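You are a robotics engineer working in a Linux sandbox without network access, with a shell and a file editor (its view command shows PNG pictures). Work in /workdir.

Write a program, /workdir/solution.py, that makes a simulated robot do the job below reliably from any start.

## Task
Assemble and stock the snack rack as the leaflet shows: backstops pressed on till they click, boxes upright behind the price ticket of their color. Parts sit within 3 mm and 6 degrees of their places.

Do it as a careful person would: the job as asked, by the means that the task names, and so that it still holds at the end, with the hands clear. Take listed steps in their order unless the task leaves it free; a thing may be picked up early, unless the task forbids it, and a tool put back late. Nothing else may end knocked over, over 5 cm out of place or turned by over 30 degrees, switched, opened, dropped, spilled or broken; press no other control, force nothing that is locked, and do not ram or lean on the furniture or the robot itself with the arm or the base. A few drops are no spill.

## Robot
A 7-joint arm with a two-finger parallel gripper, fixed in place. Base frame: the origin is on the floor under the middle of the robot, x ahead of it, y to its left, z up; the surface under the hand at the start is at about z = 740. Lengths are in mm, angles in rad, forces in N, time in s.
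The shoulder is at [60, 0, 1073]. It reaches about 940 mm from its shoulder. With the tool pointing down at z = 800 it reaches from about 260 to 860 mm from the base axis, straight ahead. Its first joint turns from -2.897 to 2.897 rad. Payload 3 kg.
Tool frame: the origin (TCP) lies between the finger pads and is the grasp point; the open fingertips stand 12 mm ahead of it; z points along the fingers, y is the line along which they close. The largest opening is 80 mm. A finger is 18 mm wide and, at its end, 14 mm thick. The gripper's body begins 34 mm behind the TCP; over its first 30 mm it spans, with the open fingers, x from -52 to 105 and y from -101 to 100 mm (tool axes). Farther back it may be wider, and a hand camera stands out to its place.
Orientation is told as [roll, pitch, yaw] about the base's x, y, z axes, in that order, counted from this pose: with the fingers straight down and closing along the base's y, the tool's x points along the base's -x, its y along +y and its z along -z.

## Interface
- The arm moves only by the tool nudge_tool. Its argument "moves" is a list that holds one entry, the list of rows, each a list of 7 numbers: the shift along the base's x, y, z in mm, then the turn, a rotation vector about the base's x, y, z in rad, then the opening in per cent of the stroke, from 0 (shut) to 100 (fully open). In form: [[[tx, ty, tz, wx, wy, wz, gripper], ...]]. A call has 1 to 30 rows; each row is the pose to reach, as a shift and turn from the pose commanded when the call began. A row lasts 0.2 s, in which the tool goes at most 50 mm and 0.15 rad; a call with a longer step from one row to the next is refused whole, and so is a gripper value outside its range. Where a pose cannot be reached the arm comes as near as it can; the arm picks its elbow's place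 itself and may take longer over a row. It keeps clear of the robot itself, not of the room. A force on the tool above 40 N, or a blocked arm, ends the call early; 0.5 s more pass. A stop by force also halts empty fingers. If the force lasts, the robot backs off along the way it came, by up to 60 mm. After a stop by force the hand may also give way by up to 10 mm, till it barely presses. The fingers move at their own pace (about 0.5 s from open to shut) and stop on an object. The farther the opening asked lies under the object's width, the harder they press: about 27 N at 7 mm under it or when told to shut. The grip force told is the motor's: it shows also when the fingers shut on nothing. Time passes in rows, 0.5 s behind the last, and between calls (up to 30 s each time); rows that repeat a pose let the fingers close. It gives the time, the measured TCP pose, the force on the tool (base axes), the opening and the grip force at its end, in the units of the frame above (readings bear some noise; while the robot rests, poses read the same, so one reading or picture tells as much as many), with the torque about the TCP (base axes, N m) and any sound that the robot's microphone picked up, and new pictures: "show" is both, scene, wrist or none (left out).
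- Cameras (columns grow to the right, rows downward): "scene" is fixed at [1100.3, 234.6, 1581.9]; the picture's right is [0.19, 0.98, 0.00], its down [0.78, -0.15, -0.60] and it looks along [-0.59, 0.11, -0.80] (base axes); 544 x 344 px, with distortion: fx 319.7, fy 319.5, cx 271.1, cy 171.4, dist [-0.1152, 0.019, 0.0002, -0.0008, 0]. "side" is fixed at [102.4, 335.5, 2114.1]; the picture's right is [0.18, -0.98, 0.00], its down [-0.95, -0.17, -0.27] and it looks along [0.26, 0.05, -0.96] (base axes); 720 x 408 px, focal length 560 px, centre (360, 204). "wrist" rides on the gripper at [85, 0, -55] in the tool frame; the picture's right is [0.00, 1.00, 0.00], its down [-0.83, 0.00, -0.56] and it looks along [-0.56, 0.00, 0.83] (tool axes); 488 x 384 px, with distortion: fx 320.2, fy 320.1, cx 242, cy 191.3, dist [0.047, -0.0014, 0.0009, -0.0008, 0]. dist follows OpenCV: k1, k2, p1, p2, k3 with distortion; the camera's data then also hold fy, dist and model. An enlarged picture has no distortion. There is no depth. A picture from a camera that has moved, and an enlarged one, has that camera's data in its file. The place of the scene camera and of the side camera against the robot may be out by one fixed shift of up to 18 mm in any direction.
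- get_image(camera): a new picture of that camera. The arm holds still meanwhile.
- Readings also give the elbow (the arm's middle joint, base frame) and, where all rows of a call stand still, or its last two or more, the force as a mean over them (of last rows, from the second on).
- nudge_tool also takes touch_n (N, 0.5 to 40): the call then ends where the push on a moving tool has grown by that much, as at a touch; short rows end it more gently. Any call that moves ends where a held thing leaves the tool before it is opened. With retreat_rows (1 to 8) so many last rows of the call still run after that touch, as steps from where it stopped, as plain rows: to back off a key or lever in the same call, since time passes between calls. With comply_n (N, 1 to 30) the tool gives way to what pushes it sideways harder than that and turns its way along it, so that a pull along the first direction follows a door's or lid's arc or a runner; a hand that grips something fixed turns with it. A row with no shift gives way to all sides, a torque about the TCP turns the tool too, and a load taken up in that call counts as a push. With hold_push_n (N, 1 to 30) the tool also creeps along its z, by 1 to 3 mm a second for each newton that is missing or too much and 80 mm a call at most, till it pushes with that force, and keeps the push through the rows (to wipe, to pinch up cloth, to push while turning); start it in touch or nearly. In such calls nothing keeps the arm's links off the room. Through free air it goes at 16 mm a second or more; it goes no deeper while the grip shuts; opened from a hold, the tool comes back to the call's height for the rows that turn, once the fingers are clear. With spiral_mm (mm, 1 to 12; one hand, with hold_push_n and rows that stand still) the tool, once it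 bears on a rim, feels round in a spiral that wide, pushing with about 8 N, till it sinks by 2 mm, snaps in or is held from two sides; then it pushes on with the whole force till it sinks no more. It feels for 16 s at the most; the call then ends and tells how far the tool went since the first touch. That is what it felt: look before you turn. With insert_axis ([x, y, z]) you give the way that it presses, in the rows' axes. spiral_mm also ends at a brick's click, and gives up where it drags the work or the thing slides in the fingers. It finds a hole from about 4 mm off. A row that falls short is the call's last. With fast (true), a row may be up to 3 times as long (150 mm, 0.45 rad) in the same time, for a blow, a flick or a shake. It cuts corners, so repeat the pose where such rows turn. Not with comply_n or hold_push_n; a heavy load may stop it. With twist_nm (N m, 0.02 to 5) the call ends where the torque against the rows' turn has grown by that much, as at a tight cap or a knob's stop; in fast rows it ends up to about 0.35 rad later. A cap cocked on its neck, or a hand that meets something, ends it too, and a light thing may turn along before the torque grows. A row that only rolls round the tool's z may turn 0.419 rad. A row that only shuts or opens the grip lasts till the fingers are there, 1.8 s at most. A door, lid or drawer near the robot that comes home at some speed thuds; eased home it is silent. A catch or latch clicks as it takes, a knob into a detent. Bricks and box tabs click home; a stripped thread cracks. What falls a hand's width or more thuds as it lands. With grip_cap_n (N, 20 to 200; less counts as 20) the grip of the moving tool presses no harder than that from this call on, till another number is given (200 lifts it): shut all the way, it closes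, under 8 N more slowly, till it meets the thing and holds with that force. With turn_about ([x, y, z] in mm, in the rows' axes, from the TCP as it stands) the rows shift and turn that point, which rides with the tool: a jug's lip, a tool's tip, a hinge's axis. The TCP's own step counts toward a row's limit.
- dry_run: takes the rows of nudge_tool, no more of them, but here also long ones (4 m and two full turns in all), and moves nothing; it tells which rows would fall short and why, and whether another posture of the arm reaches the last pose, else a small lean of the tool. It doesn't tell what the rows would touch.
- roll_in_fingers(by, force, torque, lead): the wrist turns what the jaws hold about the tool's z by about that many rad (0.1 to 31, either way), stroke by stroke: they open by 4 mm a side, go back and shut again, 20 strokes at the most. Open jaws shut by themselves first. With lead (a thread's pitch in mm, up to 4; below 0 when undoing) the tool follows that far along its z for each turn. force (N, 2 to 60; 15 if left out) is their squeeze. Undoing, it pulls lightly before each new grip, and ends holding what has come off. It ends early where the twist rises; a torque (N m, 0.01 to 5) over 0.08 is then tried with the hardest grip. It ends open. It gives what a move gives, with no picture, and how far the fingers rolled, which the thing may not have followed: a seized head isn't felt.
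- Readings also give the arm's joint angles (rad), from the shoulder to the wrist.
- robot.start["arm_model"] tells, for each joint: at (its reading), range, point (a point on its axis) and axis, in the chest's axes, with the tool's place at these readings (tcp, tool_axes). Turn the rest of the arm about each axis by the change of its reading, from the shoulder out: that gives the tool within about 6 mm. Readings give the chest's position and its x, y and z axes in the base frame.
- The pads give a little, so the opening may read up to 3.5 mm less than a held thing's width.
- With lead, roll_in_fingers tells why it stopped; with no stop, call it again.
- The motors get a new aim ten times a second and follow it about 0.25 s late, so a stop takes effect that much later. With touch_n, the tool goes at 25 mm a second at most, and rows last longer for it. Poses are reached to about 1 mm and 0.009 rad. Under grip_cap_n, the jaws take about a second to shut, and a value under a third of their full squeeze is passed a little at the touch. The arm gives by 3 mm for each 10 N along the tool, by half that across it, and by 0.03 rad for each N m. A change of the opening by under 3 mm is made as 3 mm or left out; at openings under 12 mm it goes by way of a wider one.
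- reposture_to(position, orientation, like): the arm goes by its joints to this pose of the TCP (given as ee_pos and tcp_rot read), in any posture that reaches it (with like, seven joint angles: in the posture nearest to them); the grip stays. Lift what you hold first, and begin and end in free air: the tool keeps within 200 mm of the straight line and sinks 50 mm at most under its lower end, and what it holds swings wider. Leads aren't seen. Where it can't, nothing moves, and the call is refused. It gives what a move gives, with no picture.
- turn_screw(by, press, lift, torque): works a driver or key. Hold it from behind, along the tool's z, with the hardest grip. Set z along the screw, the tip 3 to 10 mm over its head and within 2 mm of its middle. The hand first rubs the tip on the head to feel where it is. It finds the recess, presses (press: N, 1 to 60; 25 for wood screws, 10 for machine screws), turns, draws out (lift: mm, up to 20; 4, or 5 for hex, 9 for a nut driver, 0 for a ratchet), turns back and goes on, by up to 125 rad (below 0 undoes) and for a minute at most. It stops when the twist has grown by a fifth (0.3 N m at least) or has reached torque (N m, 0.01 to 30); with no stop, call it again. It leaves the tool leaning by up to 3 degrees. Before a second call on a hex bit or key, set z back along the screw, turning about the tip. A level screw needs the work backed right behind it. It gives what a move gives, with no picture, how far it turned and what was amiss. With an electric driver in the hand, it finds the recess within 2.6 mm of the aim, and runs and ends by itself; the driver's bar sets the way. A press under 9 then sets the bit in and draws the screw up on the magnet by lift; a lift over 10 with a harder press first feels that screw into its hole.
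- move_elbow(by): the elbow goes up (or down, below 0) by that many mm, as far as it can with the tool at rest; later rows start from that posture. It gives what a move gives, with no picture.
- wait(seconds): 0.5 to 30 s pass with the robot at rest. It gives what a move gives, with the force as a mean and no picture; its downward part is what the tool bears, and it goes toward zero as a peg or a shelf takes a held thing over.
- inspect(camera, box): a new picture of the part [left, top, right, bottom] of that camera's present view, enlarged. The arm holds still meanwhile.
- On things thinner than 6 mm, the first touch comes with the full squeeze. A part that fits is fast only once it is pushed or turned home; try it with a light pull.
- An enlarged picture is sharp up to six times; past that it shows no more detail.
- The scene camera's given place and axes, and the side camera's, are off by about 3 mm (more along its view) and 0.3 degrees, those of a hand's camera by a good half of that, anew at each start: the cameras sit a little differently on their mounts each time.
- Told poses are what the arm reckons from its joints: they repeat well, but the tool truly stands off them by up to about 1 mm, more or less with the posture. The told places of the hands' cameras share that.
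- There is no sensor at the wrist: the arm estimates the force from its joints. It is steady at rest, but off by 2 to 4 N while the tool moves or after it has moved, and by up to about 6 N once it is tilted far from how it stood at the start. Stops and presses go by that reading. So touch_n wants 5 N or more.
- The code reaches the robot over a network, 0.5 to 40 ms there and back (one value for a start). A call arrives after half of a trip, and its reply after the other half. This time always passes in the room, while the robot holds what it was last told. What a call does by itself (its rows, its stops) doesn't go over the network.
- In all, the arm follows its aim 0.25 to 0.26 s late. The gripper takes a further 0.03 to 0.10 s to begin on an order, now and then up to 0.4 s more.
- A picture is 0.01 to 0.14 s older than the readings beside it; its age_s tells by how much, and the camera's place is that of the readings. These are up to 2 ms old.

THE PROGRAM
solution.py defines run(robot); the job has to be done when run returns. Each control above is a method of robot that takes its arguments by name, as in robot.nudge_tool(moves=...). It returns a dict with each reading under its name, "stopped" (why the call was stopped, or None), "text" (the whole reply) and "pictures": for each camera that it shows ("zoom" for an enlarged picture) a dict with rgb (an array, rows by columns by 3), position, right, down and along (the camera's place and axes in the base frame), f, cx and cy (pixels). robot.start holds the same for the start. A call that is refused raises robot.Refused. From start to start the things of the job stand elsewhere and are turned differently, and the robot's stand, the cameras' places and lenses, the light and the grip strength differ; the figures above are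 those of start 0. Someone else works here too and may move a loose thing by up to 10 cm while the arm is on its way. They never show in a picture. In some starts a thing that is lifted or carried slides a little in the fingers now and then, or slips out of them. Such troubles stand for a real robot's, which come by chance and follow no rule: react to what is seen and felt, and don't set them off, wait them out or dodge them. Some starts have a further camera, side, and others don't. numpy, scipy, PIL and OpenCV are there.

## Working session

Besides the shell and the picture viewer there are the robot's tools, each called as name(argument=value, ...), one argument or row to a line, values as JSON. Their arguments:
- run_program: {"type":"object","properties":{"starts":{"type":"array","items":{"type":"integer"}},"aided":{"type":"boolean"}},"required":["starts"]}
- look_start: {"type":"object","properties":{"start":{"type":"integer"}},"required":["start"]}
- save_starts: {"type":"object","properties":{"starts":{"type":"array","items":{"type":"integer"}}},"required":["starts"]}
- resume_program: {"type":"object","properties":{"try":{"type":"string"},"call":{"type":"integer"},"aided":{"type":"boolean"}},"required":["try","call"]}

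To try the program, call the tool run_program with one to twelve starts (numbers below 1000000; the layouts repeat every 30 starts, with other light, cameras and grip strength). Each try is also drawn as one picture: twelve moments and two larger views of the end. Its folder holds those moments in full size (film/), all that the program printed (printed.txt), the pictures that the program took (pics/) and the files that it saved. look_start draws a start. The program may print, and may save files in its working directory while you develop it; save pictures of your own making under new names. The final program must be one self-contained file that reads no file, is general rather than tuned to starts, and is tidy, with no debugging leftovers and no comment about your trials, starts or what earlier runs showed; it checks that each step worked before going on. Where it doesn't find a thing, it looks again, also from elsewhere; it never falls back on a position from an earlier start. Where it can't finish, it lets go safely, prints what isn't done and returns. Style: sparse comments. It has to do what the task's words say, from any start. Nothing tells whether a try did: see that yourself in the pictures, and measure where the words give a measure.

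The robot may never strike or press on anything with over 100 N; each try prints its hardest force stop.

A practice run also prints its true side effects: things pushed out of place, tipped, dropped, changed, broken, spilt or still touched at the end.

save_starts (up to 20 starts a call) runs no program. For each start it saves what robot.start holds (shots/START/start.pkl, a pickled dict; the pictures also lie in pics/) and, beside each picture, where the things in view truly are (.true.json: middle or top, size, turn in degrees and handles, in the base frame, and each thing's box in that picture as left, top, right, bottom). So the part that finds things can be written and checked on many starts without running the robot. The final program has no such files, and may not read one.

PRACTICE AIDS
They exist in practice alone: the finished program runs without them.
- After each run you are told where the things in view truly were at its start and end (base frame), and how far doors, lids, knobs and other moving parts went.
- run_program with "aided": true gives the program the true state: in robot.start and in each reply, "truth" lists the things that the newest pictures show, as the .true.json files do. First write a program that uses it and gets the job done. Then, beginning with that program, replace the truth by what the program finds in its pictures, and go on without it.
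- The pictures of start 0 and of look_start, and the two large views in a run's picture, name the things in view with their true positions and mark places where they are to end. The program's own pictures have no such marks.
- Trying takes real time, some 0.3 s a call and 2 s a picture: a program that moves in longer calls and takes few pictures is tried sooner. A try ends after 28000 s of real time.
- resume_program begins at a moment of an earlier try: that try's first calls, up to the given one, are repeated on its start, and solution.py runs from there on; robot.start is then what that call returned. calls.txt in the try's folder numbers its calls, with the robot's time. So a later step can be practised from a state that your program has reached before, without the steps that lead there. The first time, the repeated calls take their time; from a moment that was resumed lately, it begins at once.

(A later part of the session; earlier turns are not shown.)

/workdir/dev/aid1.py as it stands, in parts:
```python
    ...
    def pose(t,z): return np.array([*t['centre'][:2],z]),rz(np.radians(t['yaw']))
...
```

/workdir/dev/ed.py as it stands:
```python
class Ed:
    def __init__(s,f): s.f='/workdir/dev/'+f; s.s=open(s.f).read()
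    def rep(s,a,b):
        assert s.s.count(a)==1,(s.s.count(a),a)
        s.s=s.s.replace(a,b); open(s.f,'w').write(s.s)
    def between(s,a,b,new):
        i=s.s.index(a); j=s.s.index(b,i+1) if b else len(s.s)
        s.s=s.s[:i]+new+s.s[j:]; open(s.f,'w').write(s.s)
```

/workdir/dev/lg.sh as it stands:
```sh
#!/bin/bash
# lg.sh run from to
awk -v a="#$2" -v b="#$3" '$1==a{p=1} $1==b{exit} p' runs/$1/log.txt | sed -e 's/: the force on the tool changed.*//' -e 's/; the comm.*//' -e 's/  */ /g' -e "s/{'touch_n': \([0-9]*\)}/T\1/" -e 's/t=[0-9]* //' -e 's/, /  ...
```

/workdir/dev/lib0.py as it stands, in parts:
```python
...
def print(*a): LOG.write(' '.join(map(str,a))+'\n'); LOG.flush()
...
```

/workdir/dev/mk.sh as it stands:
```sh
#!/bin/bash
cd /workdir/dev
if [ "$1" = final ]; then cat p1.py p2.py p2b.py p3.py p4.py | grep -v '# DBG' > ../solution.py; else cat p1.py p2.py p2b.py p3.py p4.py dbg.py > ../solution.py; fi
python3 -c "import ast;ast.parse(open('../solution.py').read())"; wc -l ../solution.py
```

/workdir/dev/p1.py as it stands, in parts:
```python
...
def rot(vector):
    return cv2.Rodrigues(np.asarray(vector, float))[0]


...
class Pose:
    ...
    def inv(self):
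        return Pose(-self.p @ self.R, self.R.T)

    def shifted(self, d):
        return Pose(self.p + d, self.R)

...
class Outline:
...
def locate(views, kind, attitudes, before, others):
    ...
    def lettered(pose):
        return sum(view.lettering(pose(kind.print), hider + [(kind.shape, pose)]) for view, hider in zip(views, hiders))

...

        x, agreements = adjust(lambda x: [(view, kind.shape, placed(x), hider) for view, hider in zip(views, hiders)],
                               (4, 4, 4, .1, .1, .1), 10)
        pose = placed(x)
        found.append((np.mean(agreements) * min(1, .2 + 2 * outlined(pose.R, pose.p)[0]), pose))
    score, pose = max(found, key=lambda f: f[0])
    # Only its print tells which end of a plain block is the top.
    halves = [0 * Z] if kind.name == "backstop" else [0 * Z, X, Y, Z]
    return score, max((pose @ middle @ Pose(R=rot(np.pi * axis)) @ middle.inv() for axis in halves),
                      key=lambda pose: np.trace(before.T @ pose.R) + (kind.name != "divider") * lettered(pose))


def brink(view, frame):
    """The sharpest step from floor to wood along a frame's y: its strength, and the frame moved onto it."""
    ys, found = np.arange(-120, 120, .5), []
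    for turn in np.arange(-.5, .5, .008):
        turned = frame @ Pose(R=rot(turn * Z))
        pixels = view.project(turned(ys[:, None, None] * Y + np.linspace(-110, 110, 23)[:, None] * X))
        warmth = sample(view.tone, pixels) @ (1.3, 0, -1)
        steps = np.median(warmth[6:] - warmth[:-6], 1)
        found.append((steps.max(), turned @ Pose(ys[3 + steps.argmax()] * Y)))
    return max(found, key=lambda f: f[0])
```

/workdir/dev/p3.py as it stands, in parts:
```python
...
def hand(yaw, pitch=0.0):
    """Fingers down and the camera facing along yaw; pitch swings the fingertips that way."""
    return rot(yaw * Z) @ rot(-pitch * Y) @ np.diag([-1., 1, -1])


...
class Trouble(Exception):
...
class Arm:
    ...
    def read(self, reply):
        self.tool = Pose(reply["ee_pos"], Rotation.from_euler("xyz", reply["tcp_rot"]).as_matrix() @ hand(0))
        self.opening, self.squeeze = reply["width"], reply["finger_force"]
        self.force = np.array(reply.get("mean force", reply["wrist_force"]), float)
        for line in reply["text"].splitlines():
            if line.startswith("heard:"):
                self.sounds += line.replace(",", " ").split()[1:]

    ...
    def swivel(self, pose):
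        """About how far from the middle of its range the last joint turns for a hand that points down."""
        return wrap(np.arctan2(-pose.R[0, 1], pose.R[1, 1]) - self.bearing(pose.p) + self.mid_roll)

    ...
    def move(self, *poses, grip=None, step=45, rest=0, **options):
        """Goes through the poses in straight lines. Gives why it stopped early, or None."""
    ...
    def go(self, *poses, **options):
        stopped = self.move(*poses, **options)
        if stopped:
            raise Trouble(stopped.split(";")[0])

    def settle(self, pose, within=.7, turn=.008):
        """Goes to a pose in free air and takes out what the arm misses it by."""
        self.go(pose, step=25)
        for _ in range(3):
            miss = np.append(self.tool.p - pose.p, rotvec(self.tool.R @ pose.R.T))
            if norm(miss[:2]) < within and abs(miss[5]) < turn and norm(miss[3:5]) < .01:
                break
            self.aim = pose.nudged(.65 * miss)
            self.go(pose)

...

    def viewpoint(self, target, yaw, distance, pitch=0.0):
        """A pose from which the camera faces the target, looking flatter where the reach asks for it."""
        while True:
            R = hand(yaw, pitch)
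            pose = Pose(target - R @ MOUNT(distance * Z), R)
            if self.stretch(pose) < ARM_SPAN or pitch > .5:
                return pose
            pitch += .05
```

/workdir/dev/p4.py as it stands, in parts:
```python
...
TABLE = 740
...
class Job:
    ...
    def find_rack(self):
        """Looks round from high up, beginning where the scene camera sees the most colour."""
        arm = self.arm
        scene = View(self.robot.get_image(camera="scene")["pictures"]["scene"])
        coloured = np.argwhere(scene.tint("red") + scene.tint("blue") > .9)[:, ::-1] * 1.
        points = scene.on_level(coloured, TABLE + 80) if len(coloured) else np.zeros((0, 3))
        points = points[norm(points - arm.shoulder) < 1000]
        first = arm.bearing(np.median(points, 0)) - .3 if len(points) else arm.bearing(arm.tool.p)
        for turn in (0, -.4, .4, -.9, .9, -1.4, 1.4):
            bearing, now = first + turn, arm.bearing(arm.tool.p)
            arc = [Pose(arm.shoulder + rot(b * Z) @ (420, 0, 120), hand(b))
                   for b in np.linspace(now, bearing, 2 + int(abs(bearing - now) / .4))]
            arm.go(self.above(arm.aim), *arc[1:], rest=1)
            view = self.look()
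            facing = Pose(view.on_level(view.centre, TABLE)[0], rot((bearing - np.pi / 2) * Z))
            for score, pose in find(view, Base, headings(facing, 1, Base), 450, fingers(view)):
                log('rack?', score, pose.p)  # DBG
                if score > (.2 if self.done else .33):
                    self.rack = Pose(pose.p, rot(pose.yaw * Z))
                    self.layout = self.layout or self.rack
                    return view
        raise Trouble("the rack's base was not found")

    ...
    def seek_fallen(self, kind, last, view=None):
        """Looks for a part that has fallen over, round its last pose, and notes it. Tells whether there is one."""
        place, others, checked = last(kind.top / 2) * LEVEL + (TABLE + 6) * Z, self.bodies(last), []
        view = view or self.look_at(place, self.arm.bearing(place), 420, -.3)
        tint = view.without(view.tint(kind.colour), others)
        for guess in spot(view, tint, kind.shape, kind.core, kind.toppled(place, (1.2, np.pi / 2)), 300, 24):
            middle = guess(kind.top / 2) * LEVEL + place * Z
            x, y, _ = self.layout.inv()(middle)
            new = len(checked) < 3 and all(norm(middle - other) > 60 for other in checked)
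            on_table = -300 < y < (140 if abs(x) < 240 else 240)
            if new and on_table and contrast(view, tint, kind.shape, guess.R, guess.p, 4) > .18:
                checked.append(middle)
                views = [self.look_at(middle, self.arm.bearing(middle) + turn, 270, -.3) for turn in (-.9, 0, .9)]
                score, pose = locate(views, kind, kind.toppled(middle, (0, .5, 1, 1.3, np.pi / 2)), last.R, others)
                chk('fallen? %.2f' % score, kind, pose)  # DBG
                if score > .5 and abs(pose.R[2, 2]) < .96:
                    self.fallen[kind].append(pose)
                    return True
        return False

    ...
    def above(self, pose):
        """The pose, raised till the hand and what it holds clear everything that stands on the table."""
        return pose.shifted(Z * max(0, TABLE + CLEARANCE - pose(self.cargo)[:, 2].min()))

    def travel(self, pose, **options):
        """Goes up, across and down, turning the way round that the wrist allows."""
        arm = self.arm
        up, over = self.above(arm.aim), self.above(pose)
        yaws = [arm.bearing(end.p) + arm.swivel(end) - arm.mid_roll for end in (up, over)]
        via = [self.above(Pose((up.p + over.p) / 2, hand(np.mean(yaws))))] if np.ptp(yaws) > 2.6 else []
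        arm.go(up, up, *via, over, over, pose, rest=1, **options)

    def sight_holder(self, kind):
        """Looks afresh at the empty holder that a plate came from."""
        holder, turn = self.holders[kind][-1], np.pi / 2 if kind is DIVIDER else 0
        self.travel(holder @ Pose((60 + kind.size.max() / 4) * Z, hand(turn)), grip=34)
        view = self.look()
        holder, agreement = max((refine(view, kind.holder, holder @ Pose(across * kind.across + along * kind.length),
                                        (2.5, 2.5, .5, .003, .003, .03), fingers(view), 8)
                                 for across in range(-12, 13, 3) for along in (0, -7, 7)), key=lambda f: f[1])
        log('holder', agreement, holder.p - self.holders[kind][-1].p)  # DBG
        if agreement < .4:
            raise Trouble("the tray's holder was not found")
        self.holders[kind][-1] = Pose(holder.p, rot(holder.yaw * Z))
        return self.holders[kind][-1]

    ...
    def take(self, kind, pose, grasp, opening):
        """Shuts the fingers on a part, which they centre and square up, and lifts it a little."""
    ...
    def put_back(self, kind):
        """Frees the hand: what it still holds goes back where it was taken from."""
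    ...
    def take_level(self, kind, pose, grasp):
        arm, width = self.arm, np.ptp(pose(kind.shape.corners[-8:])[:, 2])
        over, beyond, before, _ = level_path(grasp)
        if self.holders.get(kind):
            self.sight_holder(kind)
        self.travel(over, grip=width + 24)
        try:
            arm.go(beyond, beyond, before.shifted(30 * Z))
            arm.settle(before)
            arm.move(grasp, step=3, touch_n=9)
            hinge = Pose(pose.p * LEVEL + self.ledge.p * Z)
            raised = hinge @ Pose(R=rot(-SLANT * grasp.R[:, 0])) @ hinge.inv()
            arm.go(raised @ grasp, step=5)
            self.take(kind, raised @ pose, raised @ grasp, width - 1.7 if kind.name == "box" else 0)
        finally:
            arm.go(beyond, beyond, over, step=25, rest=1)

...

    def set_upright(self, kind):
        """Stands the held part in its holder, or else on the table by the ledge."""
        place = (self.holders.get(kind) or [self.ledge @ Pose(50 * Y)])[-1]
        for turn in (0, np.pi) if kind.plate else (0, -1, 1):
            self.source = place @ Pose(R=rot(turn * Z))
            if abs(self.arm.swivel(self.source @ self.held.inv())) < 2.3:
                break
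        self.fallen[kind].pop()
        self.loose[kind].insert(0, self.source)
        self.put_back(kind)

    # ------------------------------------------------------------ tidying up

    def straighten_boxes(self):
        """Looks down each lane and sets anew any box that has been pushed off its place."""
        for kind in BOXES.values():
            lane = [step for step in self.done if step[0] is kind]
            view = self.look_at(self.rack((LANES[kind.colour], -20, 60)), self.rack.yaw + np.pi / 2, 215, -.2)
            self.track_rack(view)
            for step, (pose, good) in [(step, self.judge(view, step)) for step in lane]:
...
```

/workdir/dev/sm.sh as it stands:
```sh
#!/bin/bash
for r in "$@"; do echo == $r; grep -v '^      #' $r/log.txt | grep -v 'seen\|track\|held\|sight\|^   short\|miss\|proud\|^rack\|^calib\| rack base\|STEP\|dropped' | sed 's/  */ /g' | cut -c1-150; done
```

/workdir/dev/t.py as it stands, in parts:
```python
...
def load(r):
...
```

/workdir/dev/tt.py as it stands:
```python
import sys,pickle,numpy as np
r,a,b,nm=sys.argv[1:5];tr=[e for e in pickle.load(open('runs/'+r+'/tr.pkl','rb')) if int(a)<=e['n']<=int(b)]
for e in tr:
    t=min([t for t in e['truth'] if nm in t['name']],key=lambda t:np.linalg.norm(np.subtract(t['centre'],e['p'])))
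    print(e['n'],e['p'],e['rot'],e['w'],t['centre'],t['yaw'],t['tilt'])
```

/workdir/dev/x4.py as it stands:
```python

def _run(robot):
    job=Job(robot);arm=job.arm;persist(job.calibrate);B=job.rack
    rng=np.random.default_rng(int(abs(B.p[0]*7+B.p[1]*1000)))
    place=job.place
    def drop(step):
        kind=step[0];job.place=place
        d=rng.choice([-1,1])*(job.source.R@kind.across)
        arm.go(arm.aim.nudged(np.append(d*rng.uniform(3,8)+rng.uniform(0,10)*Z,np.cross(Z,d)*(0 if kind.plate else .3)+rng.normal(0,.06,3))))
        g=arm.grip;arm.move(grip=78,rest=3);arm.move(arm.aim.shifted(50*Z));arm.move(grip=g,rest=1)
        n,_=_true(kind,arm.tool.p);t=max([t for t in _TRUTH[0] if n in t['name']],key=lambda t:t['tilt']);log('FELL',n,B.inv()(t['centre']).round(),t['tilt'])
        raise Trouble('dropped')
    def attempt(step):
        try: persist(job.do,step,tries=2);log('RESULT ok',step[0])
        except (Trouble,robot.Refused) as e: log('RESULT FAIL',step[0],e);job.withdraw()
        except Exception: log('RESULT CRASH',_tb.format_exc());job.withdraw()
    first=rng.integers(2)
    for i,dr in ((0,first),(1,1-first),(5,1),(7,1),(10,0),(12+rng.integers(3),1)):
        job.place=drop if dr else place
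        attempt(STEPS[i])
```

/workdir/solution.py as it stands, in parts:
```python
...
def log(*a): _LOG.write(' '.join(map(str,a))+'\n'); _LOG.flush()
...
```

```bash
cd /workdir; bash dev/sm.sh runs/021_* | grep -v 'at ledge [0-9-]* [0-9]\{2,\}'
```

```text
== runs/021_start63
RESULT ok white divider
FELL divider [246. -3. 15.] 110
 fallen? 0.91 divider err [-0.7 0.8 -0.1] yaw 178.5 tilt 69.3/110
 ledge 0.3734599113464361 380.0 371.66035116106053
 fallen? 0.91 divider err [-0.8 0.6 -0.2] yaw 178.4 tilt 69.2/110
 draw [-17.5 -17.85 0. ] [-18.64 -19.57 3.99]
 fallen? 0.89 divider err [-1.6 0.4 -0.5] yaw 178.0 tilt 69.0/110
 rescue grip 54.13193988096082 72.13193988096083 [ -0.28 -31.99 28.51] [-0. -0. -1.] short 12.5
RESCUE the fingers met something beside it
 fallen? 0.88 divider err [-0.3 0.8 -0.7] yaw 179.3 tilt 70.2/110
 rescue grip 54.55762549109789 72.5576254910979 [ -0.8 -48. 28.73] [-0. -0. -1.] short 5.2
RESCUE the fingers met something beside it
 fallen? 0.88 divider err [-0.7 0.8 -0.6] yaw 178.7 tilt 70.0/110
 draw [-17.36 -17.99 0. ] [-18.56 -19.43 3.97]
 fallen? 0.90 divider err [-0.3 0.4 -0.3] yaw 178.6 tilt 70.8/108
 rescue grip 54.78228514569295 72.78228514569295 [ -1.08 -48. 28.84] [-0. -0. -1.] short 4.8
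RESCUE it is not in the fingers
 fallen? 0.91 divider err [-0. 0.4 -0.7] yaw 178.3 tilt 70.9/108
 rescue grip 54.79582442755145 72.79582442755145 [-2.21 32. 29.23] [-0. -0. -1.] short 12.2
RESCUE the fingers met something beside it
 fallen? 0.90 divider err [-0. 0.6 -0.7] yaw 179.4 tilt 71.1/108
 rescue grip 54.859473955218014 72.85947395521802 [-1.17 48. 28.87] [ 0. 0. -1.] short 13.3
RESCUE the fingers met something beside it
AGAIN do it lies where it cannot be taken
RESULT FAIL white divider it lies where it cannot be taken
 fallen? 0.40 fence err [-246.7 -64.3 175.8] yaw -10.0 tilt 62.4/0
 fallen? 0.74 fence err [-291.7 -63.4 -167.5] yaw -8.6 tilt 58.1/0
 fallen? 0.79 fence err [-296.6 -93.3 -152.5] yaw -8.9 tilt 52.6/0
AGAIN do it lies where it cannot be taken
 fallen? 0.75 fence err [-285.3 -98.4 -149.9] yaw -9.0 tilt 52.1/0
AGAIN do it lies where it cannot be taken
RESULT FAIL black fence it lies where it cannot be taken
FELL raisins [-250. 18. 18.] 90
 fallen? 0.80 raisins err [-0.4 -0.2 -0.1] yaw 0.8 tilt 91.1/90
 fallen? 0.80 raisins err [-0.6 -0.3 -0.2] yaw 0.7 tilt 91.1/90
RESULT ok red box
 fallen? 0.79 raisins err [-0.4 -0.4 -0.1] yaw 0.7 tilt 90.7/90
AGAIN do it lies where it cannot be taken
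 fallen? 0.81 raisins err [-0.4 -0.6 -0.1] yaw 0.7 tilt 90.7/90
AGAIN do it lies where it cannot be taken
RESULT FAIL red box it lies where it cannot be taken
FELL red price [377. 6. 30.] 21
 fallen? 0.76 red price err [-0.8 0.5 0.3] yaw 0.7 tilt 17.4/21
 fallen? 0.71 red price err [-1.6 0.5 0.7] yaw 0.5 tilt 15.6/21
AGAIN do it was not found
RESULT FAIL red ticket it was not found
real 489 cpu 81
== runs/021_start70
RESULT ok white divider
FELL divider [253. -25. 15.] 109
 fallen? 0.90 divider err [0.1 0.2 0. ] yaw -179.3 tilt 70.5/109
 ledge 0.3508525371551512 220.0 341.48144999753697
 fallen? 0.91 divider err [-0.2 0.3 0.1] yaw -179.2 tilt 70.2/109
 rescue grip 54.55596022353688 72.55596022353689 [-2.49 48. 29.34] [ 0.17 0.19 -0.97] short -1.5
 fallen? 0.95 divider err [-0.1 0.4 -0.1] yaw -178.2 tilt 90.7/90
 at ledge -1 -21 0.01
holder 0.8884351079139889 [ 0.54 0.27 -0.22]
 fallen? 0.92 divider err [0.8 0.3 0.2] yaw -0.3 tilt 71.7/71
 fallen? 0.92 divider err [0.2 0.1 0.2] yaw 0.6 tilt 71.5/71
 rescue grip 55.016688948365605 73.01668894836561 [-1.39 -0. 28.95] [-0. -0. -1.] short -1.5
RESCUE it is not in the fingers
 fallen? 0.93 divider err [-0.5 0.3 0.7] yaw 0.2 tilt 74.3/74
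 rescue grip 55.84403185708799 73.844031857088 [-2.68 16. 29.32] [ 0. 0. -1.] short -1.9
RESCUE it is not in the fingers
 fallen? 0.92 divider err [0.4 0.3 0.1] yaw -0.8 tilt 73.6/73
 draw [-16.28 -18.97 -0. ] [-17.73 -21.8 4.86]
 fallen? 0.92 divider err [0.6 0.3 0.2] yaw -1.1 tilt 73.5/73
 rescue grip 55.60881370740074 73.60881370740074 [-2.32 48. 29.23] [ 0. 0. -1.] short -1.1
 fallen? 0.94 divider err [-0.6 -0.2 0.2] yaw -14.0 tilt 90.2/90
 at ledge -1 -20 -0.02
holder 0.8899102726934038 [ 7.27 -5.04 -0.17]
AGAIN do out of reach
RESULT FAIL white divider out of reach
AGAIN do out of reach
AGAIN do out of reach
RESULT FAIL black fence out of reach
AGAIN do out of reach
AGAIN do out of reach
RESULT FAIL red box out of reach
AGAIN do out of reach
AGAIN do out of reach
RESULT FAIL red box out of reach
AGAIN do out of reach
AGAIN do out of reach
RESULT FAIL green ticket out of reach
real 531 cpu 29
```

```bash
cd /workdir; f=runs/021_start70/log.txt; a=($(grep -B1 '^holder' $f | grep pic | sed 's/ *#\([0-9]*\) .*/\1/')); bash dev/lg.sh 021_start70 $((a[0]+1)) $((a[0]+32)) | cut -c1-120; echo; bash dev/lg.sh 021_start70 $((a[1]+1)) $((a[1]+16)) | cut -c1-150; python3 dev/tt.py 021_start70 $((a[0]+4)) $((a[0]+18)) divider;  python3 - <<EOF
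import pickle,numpy as np
np.set_printoptions(suppress=True,precision=2,linewidth=190)
for t in pickle.load(open('runs/021_start70/tr.pkl','rb')):
    if any(a-4<t['n']<a+12 for a in (${a[0]},${a[1]})): print(t['n'],np.array(t['q']))
EOF
```

```text
 #109 21 [-590.4 289.2 141.4] g27.1 [146.6 396.5 972.8] F [1.6 0.1 0.1] w 27.0 0.0 
 #110 15 [ -23.6 -23.9 -190.3] g27.1 [123.0 372.5 782.5] F [-0.9 -1.7 2.4] w 27.0 0.0 
 #111 2 [ 0. 0. -30.] g27.1 [123.3 372.7 752.1] F [-0.9 -1.5 3.0] w 27.0 0.0 
 #112 12 [23.6 23.9 -9.7] g27.1 T9 [147.1 396.3 742.6] F [-0.3 -1.3 1.6] w 27.0 0.0 
 #113 3 [ 1.9 1.9 14.3] g27.1 [148.5 398.0 756.9] F [-0.9 -1.4 2.1] w 27.0 0.1 
 #114 2 [0. 0. 0.] g0.0 [149.1 399.0 758.6] F [0.0 -0.8 5.7] w 4.6 27.1 
 #115 4 [ 0. 0. 45.] g0.0 [149.1 398.3 802.1] F [-0.6 0.4 0.9] w 2.3 27.1 
 #116 19 [ -1.9 -1.9 170.7] g0.0 [147.2 396.8 973.0] F [1.9 0.6 -0.1] w 2.3 26.9 
 #117 20 [ 591.3 -288.6 -50.9] g0.0 [737.9 107.8 921.4] F [1.2 0.2 -0.8] w 2.3 27.3 
 #118 5 [ 0. 0. -107.7] g0.0 [738.4 107.8 814.6] F [1.5 -0.3 0.1] w 2.3 27.6 
 #119 24 [ 0. 0. -19.] g0.0 {'touch_n': 5.5} [738.8 108.1 802.2] F [0.8 -0.4 1.6] w 2.3 27.3 ['stopped in row 20
 #120 1 [0.4 0.4 0.5] g0.0 [738.8 108.1 802.2] F [0.8 -0.2 0.8] w 2.3 27.0 
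 #121 10 [ 0. 0. -7.6] g0.0 {'touch_n': 5.5} [739.1 107.8 802.2] F [0.8 -0.5 1.1] w 2.3 26.8 ['stopped in row 6
 #122 1 [ 0.3 -0.3 0.5] g0.0 [739.1 107.9 802.2] F [0.7 -0.3 0.8] w 2.3 27.0 
 #123 10 [ 0. 0. -7.6] g0.0 {'touch_n': 5.5} [739.3 107.4 802.0] F [0.5 -0.1 0.8] w 2.3 27.4 ['stopped in row 6
 #124 2 [0. 0. 0.] g16.0 [739.3 107.4 801.9] F [0.7 -0.2 0.4] w 16.3 0.1 
 #125 4 [ 0. 0. 44.] g16.0 [738.9 108.1 846.0] F [2.0 0.2 -0.8] w 16.3 0.0 
 #126 23 [ -1. -0.3 -13.8] g16.0 [738.2 108.7 831.7] F [1.1 -0.2 0.0] w 16.3 0.1 
 #127 1 [0. 0. 0.] g0.0 [738.1 107.4 831.9] F [1.0 0.0 0.1] w 0.0 19.6 
 #128 15 [ 0. 0. -21.] g0.0 T7 [737.6 107.4 810.9] F [0.9 0.1 0.9] w 0.0 20.3 
 proud 0 -3.3
 #129 1 [ 0. 0. 21.] g0.0 [737.7 107.1 831.5] F [2.1 -0.3 0.2] w 0.0 19.9 
 #130 8 [-54.8 28.6 33.5] g26.0 [683.1 136.6 865.4] F [1.1 0.5 0.9] w 25.8 0.1 
 #131 pic 34 wrist
 sight 0.08 divider err [24.4 -1.1 17.7] yaw -1.5 tilt 0.2/71
 #132 30 [ -2.4 -37.7 204.3] g26.0 [680.9 98.4 1070.1] F [1.8 0.0 0.5] w 25.8 0.0 
 #133 3 [0. 0. 0.] g26.0 [680.6 98.4 1069.8] F [2.1 0.6 0.0] w 25.8 0.1 
 #134 pic 35 wrist
 #135 12 [ 64.8 7.9 -143.4] g26.0 [745.7 106.6 926.5] F [2.2 -0.1 0.3] w 25.8 0.1 
 #136 pic 36 wrist
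 #137 12 [ -3.8 -11.6 0. ] g26.0 [741.2 94.8 926.8] F [1.3 0.4 0.4] w 25.8 0.1 
 #138 pic 37 wrist
 #139 12 [ 6.8 -10.2 0. ] g26.0 [748.6 84.6 926.6] F [1.2 0.9 0.0] w 25.8 0.1 

 #215 21 [-590.9 288.9 141.6] g27.1 [146.7 395.9 972.8] F [1.0 0.8 0.2] w 27.4 0.0 
 #216 15 [ -24.4 -23.2 -190.3] g27.1 [121.9 372.8 783.0] F [-0.6 -0.9 1.2] w 27.4 0.1 
 #217 2 [ 0. 0. -30.] g27.1 [122.4 373.1 752.1] F [-0.9 -1.0 1.1] w 27.4 0.1 
 #218 12 [24.4 23.2 -9.7] g27.1 T9 [147.2 395.5 743.1] F [-1.5 -1.7 2.0] w 27.4 0.1 
 #219 3 [ 2. 1.9 14.6] g27.1 [148.1 397.3 757.3] F [-0.9 -1.3 2.2] w 27.4 0.3 
 #220 2 [0. 0. 0.] g0.0 [148.5 398.5 759.3] F [-0.8 -1.0 6.1] w 4.2 27.1 
 #221 4 [ 0. 0. 45.] g0.0 [148.7 397.7 802.0] F [-0.7 -0.7 0.6] w 2.3 27.3 
 #222 19 [ -2. -1.9 170.4] g0.0 [147.3 395.7 972.9] F [0.7 1.0 -0.9] w 2.3 26.7 
 #223 20 [ 598.9 -293.7 -48.9] g0.0 [746.1 102.5 924.0] F [0.4 -0.5 0.8] w 2.3 27.0 
 #224 5 [ 0. 0. -107.9] g0.0 [746.1 102.0 816.3] F [0.6 0.8 0.2] w 1.9 27.1 
 #225 24 [ 0. 0. -19.] g0.0 {'touch_n': 5.5} [746.2 101.9 807.4] F [0.9 0.7 1.6] w 1.9 27.1 ['stopped in row 15
 #226 1 [ 0.2 -0.8 0.5] g0.0 [746.3 102.0 807.4] F [0.9 1.1 1.2] w 1.9 27.0 
 #227 14 [ 0. 0. -10.9] g0.0 {'touch_n': 5.5} [746.5 100.9 807.1] F [0.5 0.6 2.2] w 1.9 27.0 ['stopped in row 6
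 #228 1 [ 0.3 -1. 0.5] g0.0 [746.6 101.0 807.1] F [0.5 0.7 2.1] w 1.9 27.3 
 #229 14 [ 0. 0. -10.6] g0.0 {'touch_n': 5.5} [746.9 100.5 807.1] F [0.7 0.4 2.1] w 1.9 27.5 ['stopped in row 6
112 [147.1, 396.3, 742.6] [-1.292, 0.004, 2.365] 27.0 [163.0, 413.0, 741.0] -135.0 90
113 [148.5, 398.0, 756.9] [-1.01, 0.003, 2.363] 27.0 [165.0, 414.0, 744.0] 46.0 94
114 [149.1, 399.0, 758.6] [-1.021, 0.004, 2.363] 4.6 [169.0, 419.0, 749.0] 46.0 104
115 [149.1, 398.3, 802.1] [-1.01, 0.004, 2.363] 2.3 [168.0, 417.0, 786.0] 46.0 121
116 [147.2, 396.8, 973.0] [0.002, 0.0, 2.363] 2.3 [147.0, 396.0, 942.0] 45.0 179
117 [737.9, 107.8, 921.4] [0.279, -0.002, 0.848] 2.3 [731.0, 113.0, 891.0] -41.0 164
118 [738.4, 107.8, 814.6] [0.281, -0.002, 0.847] 2.3 [732.0, 113.0, 785.0] -41.0 164
119 [738.8, 108.1, 802.2] [0.281, 0.005, 0.848] 2.3 [732.0, 113.0, 772.0] -42.0 163
120 [738.8, 108.1, 802.2] [0.281, 0.005, 0.848] 2.3 [732.0, 113.0, 772.0] -42.0 163
121 [739.1, 107.8, 802.2] [0.281, 0.005, 0.848] 2.3 [732.0, 113.0, 772.0] -42.0 163
122 [739.1, 107.9, 802.2] [0.281, 0.005, 0.848] 2.3 [732.0, 113.0, 772.0] -42.0 163
123 [739.3, 107.4, 802.0] [0.281, 0.005, 0.848] 2.3 [732.0, 113.0, 772.0] -42.0 163
124 [739.3, 107.4, 801.9] [0.281, 0.005, 0.848] 16.3 [735.0, 111.0, 771.0] -42.0 156
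125 [738.9, 108.1, 846.0] [0.279, 0.004, 0.846] 16.3 [756.0, 94.0, 755.0] 138.0 71
126 [738.2, 108.7, 831.7] [0.0, 0.0, -2.3] 16.3 [756.0, 94.0, 755.0] 138.0 71
105 [ 0.59 -0.08  0.79  2.52 -0.21  0.88 -0.7 ]
107 [-0.01  0.73  0.19  1.64 -0.19  0.78 -0.58]
109 [ 0.59 -0.38  0.79  2.64  0.37  0.82 -1.28]
110 [ 1.27  0.54  0.45  2.79 -2.25  1.56  1.54]
111 [ 1.3   0.67  0.41  2.73 -2.28  1.62  1.56]
112 [ 1.27  0.69  0.35  2.67 -2.37  1.58  1.54]
113 [ 1.13  0.48  0.38  2.69 -2.39  1.12  1.41]
114 [ 1.13  0.48  0.38  2.69 -2.39  1.13  1.42]
115 [ 1.1   0.3   0.42  2.75 -2.33  1.    1.36]
116 [ 1.66 -0.29 -0.31  2.65 -0.13  0.77 -0.91]
117 [ 0.63  0.85 -0.75  1.38  0.74  1.39 -1.09]
118 [ 0.59  1.   -0.68  1.38  0.82  1.25 -1.14]
119 [ 0.58  1.03 -0.66  1.36  0.82  1.24 -1.13]
211 [ 0.14 -0.18  1.25  2.53 -0.08  0.87 -0.8 ]
213 [-0.27  0.8   0.5   1.62 -0.48  0.84 -0.42]
215 [ 0.32 -0.53  1.06  2.62  0.6   0.9  -1.43]
216 [ 1.16  0.58  0.55  2.78 -2.24  1.62  1.5 ]
217 [ 1.19  0.7   0.5   2.73 -2.29  1.68  1.53]
218 [ 1.16  0.72  0.43  2.67 -2.37  1.62  1.5 ]
219 [ 1.    0.5   0.49  2.69 -2.37  1.16  1.38]
220 [ 1.    0.5   0.49  2.69 -2.37  1.17  1.38]
221 [ 0.97  0.32  0.55  2.75 -2.3   1.03  1.33]
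222 [ 1.59 -0.29 -0.24  2.65 -0.1   0.77 -0.9 ]
223 [ 0.58  0.86 -0.71  1.32  0.71  1.41 -1.08]
224 [ 0.55  1.01 -0.65  1.33  0.79  1.26 -1.13]
225 [ 0.54  1.02 -0.63  1.32  0.79  1.25 -1.13]
```

```bash
cd /workdir; grep -B3 -A1 'stopped.*40\|stopped.*above' runs/021_start63/log.txt | sed 's/  */ /g' | cut -c1-170 | head -12; python3 - <<'EOF'
import sys;sys.path.insert(0,'dev')
from ed import Ed
e=Ed('p3.py')
e.rep("    def settle(",'''    def untangle(self):
        """Rises and takes up a plain posture, away from the joints' ends."""
        self.move(self.aim.shifted(max(0, self.shoulder[2] - self.aim.p[2]) * Z))
        bearing = float(self.bearing(self.tool.p))
        self.read(self.robot.reposture_to(position=self.lookout(bearing).p.tolist(), orientation=[0, 0, bearing],
                                          like=[bearing, -.4, 0, 2.2, 0, 1.4, 0]))
        self.aim = self.tool

    def settle(''')
e.rep("    def viewpoint(",'''    def lookout(self, bearing):
        return Pose(self.shoulder + rot(bearing * Z) @ (420, 0, 120), hand(bearing))

    def viewpoint(''')
e=Ed('p4.py')
e.rep('''            arc = [Pose(arm.shoulder + rot(b * Z) @ (420, 0, 120), hand(b))
                   for b in np.linspace(now, bearing, 2 + int(abs(bearing - now) / .4))]
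''','''            arc = [arm.lookout(b) for b in np.linspace(now, bearing, 2 + int(abs(bearing - now) / .4))]
''')
e.between("    def travel(","    def sight_holder(",'''    def route(self, pose):
        """Up, across and down, turning the way round that the wrist allows."""
        arm = self.arm
        up, over = self.above(arm.aim), self.above(pose)
        yaws = [arm.bearing(end.p) + arm.swivel(end) - arm.mid_roll for end in (up, over)]
        via = [self.above(Pose((up.p + over.p) / 2, hand(np.mean(yaws))))] if np.ptp(yaws) > 2.6 else []
        return up, up, *via, over, over, pose

    def travel(self, pose, **options):
        stopped = self.arm.move(*self.route(pose), rest=1, **options)
        if stopped == "out of reach":
            log('UNTANGLE')  # DBG
            self.arm.untangle()
            self.arm.go(*self.route(pose), rest=1)
        elif stopped:
            raise Trouble(stopped.split(";")[0])

''')
e.rep('''            arm.go(raised @ grasp, step=5)
            self.take(kind, raised @ pose, raised @ grasp, width''','''            arm.go(Pose(raised(grasp.p), grasp.R), step=5)
            self.take(kind, raised @ pose, arm.aim, width''')
e.between("    def set_upright(","    # ------------------------------------------------------------ tidying",'''    def set_upright(self, kind):
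        """Stands the held part in its holder, or else on the table by the ledge."""
        self.source = (self.holders.get(kind) or [self.ledge @ Pose(50 * Y)])[-1]
        if abs(self.arm.swivel(self.source @ self.held.inv())) > 2.1:
            if kind.plate:
                self.held = self.held @ Pose(R=rot(np.pi * Z))
            else:
                self.source = self.source @ Pose(R=rot(Z))
        self.fallen[kind].pop()
        self.loose[kind].insert(0, self.source)
        self.put_back(kind)

''')
e.rep("                if score > .5 and abs(pose.R[2, 2]) < .96:","                if score > .5 and abs(pose.R[2, 2]) < .985 and pose(kind.shape.corners)[:, 2].min() > TABLE - 7:")
e.rep("1.15 * shift, step=3","1.15 * shift, step=3") if 0 else None
e=Ed('p1.py')
e.between("    return score, max((pose @ middle","\n\ndef brink(",'''    pose = max((pose @ middle @ Pose(R=rot(np.pi * axis)) @ middle.inv() for axis in halves),
               key=lambda pose: np.trace(before.T @ pose.R) + (kind.name != "divider") * lettered(pose))
    return score * (kind.name != "fence" or lettered(pose) > 70), pose
''')
EOF
bash dev/mk.sh; cat dev/x4.py >> solution.py; sed -i 's/(5,1),(7,1),(10,0),(12/(5,1),(12/' dev/x4.py solution.py
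```

```text
 at ledge 641 147 1.0
 #163 t=250 11 [ 36.5 46.7 -135.6] g72.9 [578.8, 189.3, 790.4] F [-1.8, 1.6, -0.7] w 73.3 0.1 
 #164 t=251 1 [ 0. 0. -10.] g72.9 [579.0, 189.5, 780.9] F [1.5, 3.1, 0.7] w 73.3 0.0 
 #165 t=252 4 [ 0. 0. -19.] g72.9 {'touch_n': 7} [579.2, 189.3, 771.3] F [-2.0, 2.2, -0.5] w 73.3 0.3 ['stopped in row 4: the force on the tool passed its limit at 40 N (
 #166 t=253 2 [-0.4 -0.4 -9.4] g72.9 {'touch_n': 9} [579.4, 189.1, 771.2] F [-2.2, 0.5, -0.2] w 73.3 0.3 ['stopped in row 2: the force on the tool changed by as much as w
1472 ../solution.py
```

run_program(
  starts=[70,67,82,72],
  aided=true,
)

```text
start 70: the program ran to its end; ended at 543 s after 337 calls; force stops 0; side effects: sr ticket on the floor; picture: runs/022_start70/film.png
truly, at the start (base frame, mm): snack rack base middle [565.0, 327.0, 780.0], turned -41.0 degrees; front fence middle [857.0, 175.0, 770.0], turned -42.0 degrees; lane divider middle [696.0, 144.0, 773.0], turned -42.0 degrees; lane divider middle [737.0, 107.0, 773.0], turned -42.0 degrees; red price ticket middle [826.0, 42.0, 762.0], turned -42.0 degrees; green price ticket middle [866.0, 87.0, 762.0], turned -42.0 degrees; blue price ticket middle [786.0, -3.0, 762.0], turned -42.0 degrees; box of raisins middle [435.0, 632.0, 794.0], turned -43.0 degrees; box of raisins middle [447.0, 512.0, 794.0], turned -43.0 degrees; box of mints middle [501.0, 570.0, 794.0], turned -43.0 degrees; box of mints middle [315.0, 635.0, 794.0], turned -43.0 degrees; box of almonds middle [370.0, 693.0, 794.0], turned -43.0 degrees; box of almonds middle [381.0, 573.0, 794.0], turned -43.0 degrees; backstop middle [258.0, 571.0, 776.0], turned -43.0 degrees; backstop middle [323.0, 511.0, 776.0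], turned -43.0 degrees; backstop middle [387.0, 451.0, 776.0], turned -43.0 degrees
truly, at the end (base frame, mm): snack rack base middle [565.0, 327.0, 780.0], turned -41.0 degrees; front fence middle [734.0, 87.0, 776.0], turned -73.0 degrees; lane divider middle [547.0, 367.0, 781.0], turned -41.0 degrees; lane divider middle [651.0, 144.0, 764.0], turned -73.0 degrees; red price ticket middle [638.0, -9.0, 765.0], turned -73.0 degrees; green price ticket middle [695.0, 10.0, 771.0], turned -73.0 degrees; blue price ticket middle [52.0, 686.0, 1.0], turned -146.0 degrees; box of raisins middle [435.0, 632.0, 794.0], turned -43.0 degrees; box of raisins middle [447.0, 512.0, 794.0], turned -43.0 degrees; box of mints middle [501.0, 570.0, 794.0], turned -43.0 degrees; box of mints middle [315.0, 635.0, 794.0], turned -43.0 degrees; box of almonds middle [370.0, 693.0, 794.0], turned -43.0 degrees; box of almonds middle [381.0, 573.0, 794.0], turned -43.0 degrees; backstop middle [258.0, 571.0, 776.0], turned -43.0 degrees; backstop middle [323.0, 511.0, 776.0], turned -43.0 degrees; backstop middle [387.0, 451.0, 776.0], turned -43.0 degrees

start 67: the program ran to its end; ended at 608 s after 328 calls; force stops 2, the hardest at 58 N; side effects: rack parts tray is still touched; picture: runs/022_start67/film.png
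truly, at the start (base frame, mm): snack rack base middle [496.0, 451.0, 780.0], turned -34.0 degrees; front fence middle [767.0, 260.0, 770.0], turned -50.0 degrees; lane divider middle [604.0, 255.0, 773.0], turned -50.0 degrees; lane divider middle [639.0, 212.0, 773.0], turned -50.0 degrees; red price ticket middle [716.0, 134.0, 762.0], turned -50.0 degrees; green price ticket middle [763.0, 172.0, 762.0], turned -50.0 degrees; blue price ticket middle [670.0, 96.0, 762.0], turned -50.0 degrees; box of raisins middle [308.0, 712.0, 794.0], turned -45.0 degrees; box of raisins middle [316.0, 592.0, 794.0], turned -45.0 degrees; box of mints middle [372.0, 648.0, 794.0], turned -45.0 degrees; box of mints middle [188.0, 719.0, 794.0], turned -45.0 degrees; box of almonds middle [245.0, 775.0, 794.0], turned -45.0 degrees; box of almonds middle [252.0, 655.0, 794.0], turned -45.0 degrees; backstop middle [130.0, 657.0, 776.0], turned -45.0 degrees; backstop middle [192.0, 595.0, 776.0], turned -45.0 degrees; backstop middle [254.0, 533.0, 776.0], turned -45.0 degrees
truly, at the end (base frame, mm): snack rack base middle [496.0, 451.0, 780.0], turned -34.0 degrees; front fence middle [162.0, 412.0, 757.0], turned -46.0 degrees; lane divider middle [473.0, 488.0, 781.0], turned -34.0 degrees; lane divider middle [33.0, 297.0, 745.0], turned -137.0 degrees; red price ticket middle [112.0, 272.0, 762.0], turned -46.0 degrees; green price ticket middle [155.0, 314.0, 762.0], turned -46.0 degrees; blue price ticket middle [69.0, 230.0, 762.0], turned -46.0 degrees; box of raisins middle [308.0, 712.0, 794.0], turned -45.0 degrees; box of raisins middle [316.0, 592.0, 794.0], turned -45.0 degrees; box of mints middle [369.0, 650.0, 794.0], turned -43.0 degrees; box of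 mints middle [188.0, 719.0, 794.0], turned -45.0 degrees; box of almonds middle [245.0, 775.0, 794.0], turned -45.0 degrees; box of almonds middle [252.0, 655.0, 794.0], turned -45.0 degrees; backstop middle [130.0, 657.0, 776.0], turned -45.0 degrees; backstop middle [192.0, 595.0, 776.0], turned -45.0 degrees; backstop middle [254.0, 533.0, 776.0], turned -45.0 degrees

start 82: the program ran to its end; ended at 150 s after 125 calls; force stops 0; side effects: none; picture: runs/022_start82/film.png
truly, at the start (base frame, mm): snack rack base middle [566.0, 297.0, 780.0], turned -42.0 degrees; front fence middle [842.0, 141.0, 770.0], turned -50.0 degrees; lane divider middle [678.0, 135.0, 773.0], turned -50.0 degrees; lane divider middle [714.0, 92.0, 773.0], turned -50.0 degrees; red price ticket middle [792.0, 14.0, 762.0], turned -50.0 degrees; green price ticket middle [838.0, 53.0, 762.0], turned -50.0 degrees; blue price ticket middle [746.0, -24.0, 762.0], turned -50.0 degrees; box of raisins middle [399.0, 578.0, 794.0], turned -46.0 degrees; box of raisins middle [404.0, 458.0, 794.0], turned -46.0 degrees; box of mints middle [462.0, 513.0, 794.0], turned -46.0 degrees; box of mints middle [279.0, 587.0, 794.0], turned -46.0 degrees; box of almonds middle [337.0, 643.0, 794.0], turned -46.0 degrees; box of almonds middle [341.0, 523.0, 794.0], turned -46.0 degrees; backstop middle [219.0, 527.0, 776.0], turned -46.0 degrees; backstop middle [280.0, 464.0, 776.0], turned -46.0 degrees; backstop middle [341.0, 400.0, 776.0], turned -46.0 degrees
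truly, at the end (base frame, mm): snack rack base middle [566.0, 297.0, 780.0], turned -42.0 degrees; front fence middle [841.0, 143.0, 770.0], turned -50.0 degrees; lane divider middle [549.0, 338.0, 781.0], turned -43.0 degrees; lane divider middle [704.0, 85.0, 761.0], turned 115.0 degrees; red price ticket middle [798.0, 39.0, 753.0], turned -49.0 degrees; green price ticket middle [837.0, 54.0, 762.0], turned -50.0 degrees; blue price ticket middle [745.0, -23.0, 762.0], turned -50.0 degrees; box of raisins middle [399.0, 578.0, 794.0], turned -46.0 degrees; box of raisins middle [404.0, 458.0, 794.0], turned -46.0 degrees; box of mints middle [462.0, 513.0, 794.0], turned -46.0 degrees; box of mints middle [279.0, 587.0, 794.0], turned -46.0 degrees; box of almonds middle [337.0, 643.0, 794.0], turned -46.0 degrees; box of almonds middle [341.0, 523.0, 794.0], turned -46.0 degrees; backstop middle [219.0, 527.0, 776.0], turned -46.0 degrees; backstop middle [280.0, 464.0, 776.0], turned -46.0 degrees; backstop middle [341.0, 400.0, 776.0], turned -46.0 degrees

start 72: the program ran to its end; ended at 600 s after 352 calls; force stops 1, the hardest at 51 N; side effects: sr ticket on the floor; picture: runs/022_start72/film.png
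truly, at the start (base frame, mm): snack rack base middle [635.0, 387.0, 780.0], turned -50.0 degrees; front fence middle [910.0, 222.0, 770.0], turned -42.0 degrees; lane divider middle [748.0, 192.0, 773.0], turned -42.0 degrees; lane divider middle [789.0, 155.0, 773.0], turned -42.0 degrees; red price ticket middle [878.0, 89.0, 762.0], turned -42.0 degrees; green price ticket middle [918.0, 134.0, 762.0], turned -42.0 degrees; blue price ticket middle [838.0, 44.0, 762.0], turned -42.0 degrees; box of raisins middle [454.0, 638.0, 794.0], turned -41.0 degrees; box of raisins middle [469.0, 518.0, 794.0], turned -41.0 degrees; box of mints middle [522.0, 578.0, 794.0], turned -41.0 degrees; box of mints middle [334.0, 637.0, 794.0], turned -41.0 degrees; box of almonds middle [387.0, 697.0, 794.0], turned -41.0 degrees; box of almonds middle [401.0, 578.0, 794.0], turned -41.0 degrees; backstop middle [279.0, 572.0, 776.0], turned -41.0 degrees; backstop middle [345.0, 514.0, 776.0], turned -41.0 degrees; backstop middle [411.0, 456.0, 776.0], turned -41.0 degrees
truly, at the end (base frame, mm): snack rack base middle [635.0, 387.0, 780.0], turned -50.0 degrees; front fence middle [601.0, 358.0, 778.0], turned -49.0 degrees; lane divider middle [623.0, 430.0, 781.0], turned -50.0 degrees; lane divider middle [675.0, 369.0, 781.0], turned 131.0 degrees; red price ticket middle [790.0, 22.0, 762.0], turned -43.0 degrees; green price ticket middle [831.0, 66.0, 762.0], turned -43.0 degrees; blue price ticket middle [705.0, -497.0, 1.0], turned 89.0 degrees; box of raisins middle [454.0, 638.0, 794.0], turned -41.0 degrees; box of raisins middle [469.0, 518.0, 794.0], turned -41.0 degrees; box of mints middle [522.0, 578.0, 794.0], turned -41.0 degrees; box of mints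 middle [334.0, 637.0, 794.0], turned -41.0 degrees; box of almonds middle [387.0, 697.0, 794.0], turned -41.0 degrees; box of almonds middle [401.0, 577.0, 794.0], turned -41.0 degrees; backstop middle [279.0, 572.0, 776.0], turned -41.0 degrees; backstop middle [345.0, 514.0, 776.0], turned -41.0 degrees; backstop middle [411.0, 456.0, 776.0], turned -41.0 degrees
```

```bash
cd /workdir; bash dev/sm.sh runs/022_* | grep -v 'at ledge [0-9-]* [0-9]\{2,\}\|fallen? 0.[789]' | sed 's/\([0-9]\.[0-9][0-9]\)[0-9]*/\1/g'
```

```text
== runs/022_start67
RESULT ok white divider
FELL divider [ 274. -122. 16.] 71
 ledge 0.32 220.0 206.24
 rescue grip 55.05 73.05 [ 1.53 -0. 28.99] [ 0.01 0.01 -1. ] short -1.1
RESCUE it is not in the fingers
 rescue grip 55.95 73.95 [ 2.94 -15.99 29.38] [ 0.01 0.01 -1. ] short -1.2
RESCUE it is not in the fingers
 draw [-18.98 -16.27 -0. ] [-19.29 -18.11 5.91]
 rescue grip 55.52 73.52 [ 2.24 -47.99 29.21] [ 0.01 0.01 -1. ] short -0.3
RESCUE it is not in the fingers
 draw [-18.79 -16.49 -0. ] [-21.38 -18.77 -5.79]
 fallen? 0.69 divider err [ 1.6 -2.1 0.6] yaw 132.8 tilt 88.6/90
 rescue grip 58.0 71.0 [ 11.06 -47.41 29.23] [ 0.03 0.06 -1. ] short 7.9
RESCUE the fingers met something beside it
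 fallen? 0.69 divider err [ 2.4 -2.8 1.3] yaw 141.4 tilt 88.1/90
 draw [-18.76 -16.53 -0. ] [-20.5 -18.53 -0.43]
AGAIN do it lies where it cannot be taken
RESULT FAIL white divider it lies where it cannot be taken
FELL fence [334. -26. 18.] 63
 rescue grip 46.99 64.99 [ 0. -0.01 25.1 ] [-0. 0. -1.] short -2.1
 at ledge 2 -18 0.0
holder 0.01 [-2.15 7.01 0.02]
RESCUE the tray's holder was not found
 at ledge 2 -18 0.0
holder 0.01 [-13.44 -2.86 0.02]
RESCUE the tray's holder was not found
 at ledge 1 -18 -0.0
holder 0.01 [-4.61 5.26 0. ]
RESCUE the tray's holder was not found
 at ledge 1 -18 -0.01
holder 0.01 [-0.03 9.15 0. ]
RESCUE the tray's holder was not found
 at ledge 0 -18 -0.01
holder 0.01 [-6.88 3.31 -0. ]
RESCUE the tray's holder was not found
 at ledge 0 -17 -0.01
holder 0.01 [-2.38 7.28 -0. ]
RESCUE the tray's holder was not found
AGAIN do it lies where it cannot be taken
RESULT FAIL black fence it lies where it cannot be taken
AGAIN do stopped in row 15: the force on the tool passed its limit at 58 N (the readings are from after the stop)
 fallen? 0.42 green price err [238.1 274. 163.6] yaw -173.7 tilt 146.8/0
 fallen? 0.43 green price err [ -89.8 45.4 -391.7] yaw 1.5 tilt 94.7/0
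 fallen? 0.43 green price err [-260.1 293.9 55.9] yaw 1.5 tilt 2.7/0
AGAIN do stopped in row 15: the force on the tool passed its limit at 40 N (the readings are from after the stop)
RESULT FAIL green ticket stopped in row 15: the force on the tool passed its limit at 40 N (the readings are from after the stop)
real 687 cpu 92
== runs/022_start70
RESULT ok white divider
FELL divider [241. -54. 21.] 90
 ledge 0.35 220.0 341.61
 rescue grip 57.99 76.0 [ -8.06 -16.01 29.01] [ 0. -0. -1.] short -3.4
 rescue grip 57.17 75.17 [-3.1 15.99 28.44] [-0.07 0.16 -0.98] short 3.1
RESCUE it is not in the fingers
 rescue grip 57.12 75.12 [-2.9 32. 28.49] [-0.07 0.17 -0.98] short 4.1
RESCUE it is not in the fingers
 rescue grip 57.05 75.05 [ -2.72 -48. 28.54] [-0.07 0.18 -0.98] short 17.4
RESCUE the fingers met something beside it
 rescue grip 57.09 75.09 [-2.9 48.01 28.48] [-0.06 0.18 -0.98] short 4.3
RESCUE it is not in the fingers
 draw [23.42 8.76 0. ] [26.21 9.61 5.53]
 rescue grip 58.0 76.0 [-9.27 31.98 26.13] [-0.12 0.33 -0.94] short 5.4
RESCUE the fingers met something beside it
AGAIN do it lies where it cannot be taken
RESULT FAIL white divider it lies where it cannot be taken
holder 0.06 [11.84 -1.19 0.01]
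AGAIN do the tray's holder was not found
holder 0.07 [-2.33 10.6 -0.03]
AGAIN do the tray's holder was not found
RESULT FAIL black fence the tray's holder was not found
FELL blue price [ 315. -215. 7.] 90
 rescue grip 49.4 58.4 [ -0.27 -10.62 25.19] [ 0.03 0.04 -1. ] short 5.3
RESCUE the fingers met something beside it
 rescue grip 35.38 53.38 [ -0.39 -10.17 18.19] [ 0.01 0.05 -1. ] short 15.1
RESCUE the fingers met something beside it
 rescue grip 35.4 53.4 [ 11.49 -11.75 17.94] [ 0.01 0.03 -1. ] short -1.0
 at ledge 0 -13 -0.0
holder 0.85 [-12.25 -9.04 -0.16]
real 555 cpu 52
== runs/022_start72
RESULT ok white divider
FELL divider [313. -25. 6.] 90
 ledge 0.28 200.0 330.74
 draw [-16.25 -19. 0. ] [-17.78 -21.31 1.5 ]
 rescue grip 57.99 75.99 [ 10.47 -47.98 29.06] [-0. 0. -1.] short -1.3
 at ledge -1 -20 -0.01
holder 0.82 [ 1.45 -0.93 -0.2 ]
RESULT ok white divider
holder 0.87 [-0.01 0.24 -0.12]
FELL fence [303. 0. 40.] 20
 rescue grip 37.94 55.94 [-36.46 4.47 20.03] [ 0. -0. -1.] short 7.3
RESCUE the fingers met something beside it
 rescue grip 52.0 70.0 [-72.84 -8.34 25.45] [-0.06 -0.06 -1. ] short -4.0
UNTANGLE
 at ledge 1 -19 0.02
holder 0.74 [ 1.78 0.32 -0.04]
RESULT ok black fence
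FELL blue price [ 718. -521. -738.] 90
AGAIN do stopped in row 15: the force on the tool passed its limit at 51 N (the readings are from after the stop)
RESULT FAIL blue ticket stopped in row 15: the force on the tool passed its limit at 51 N (the readings are from after the stop)
real 614 cpu 46
== runs/022_start82
RESULT ok white divider
FELL divider [246. -64. 22.] 90
AGAIN do no edge of the table was found to turn it at
RESULT FAIL white divider no edge of the table was found to turn it at
holder 0.05 [-0.46 12.33 0.02]
AGAIN do the tray's holder was not found
holder 0.05 [-4.9 6.61 0. ]
AGAIN do the tray's holder was not found
RESULT FAIL black fence the tray's holder was not found
FELL red price [346. -34. 14.] 64
AGAIN do no edge of the table was found to turn it at
RESULT FAIL red ticket no edge of the table was found to turn it at
real 150 cpu 9
```

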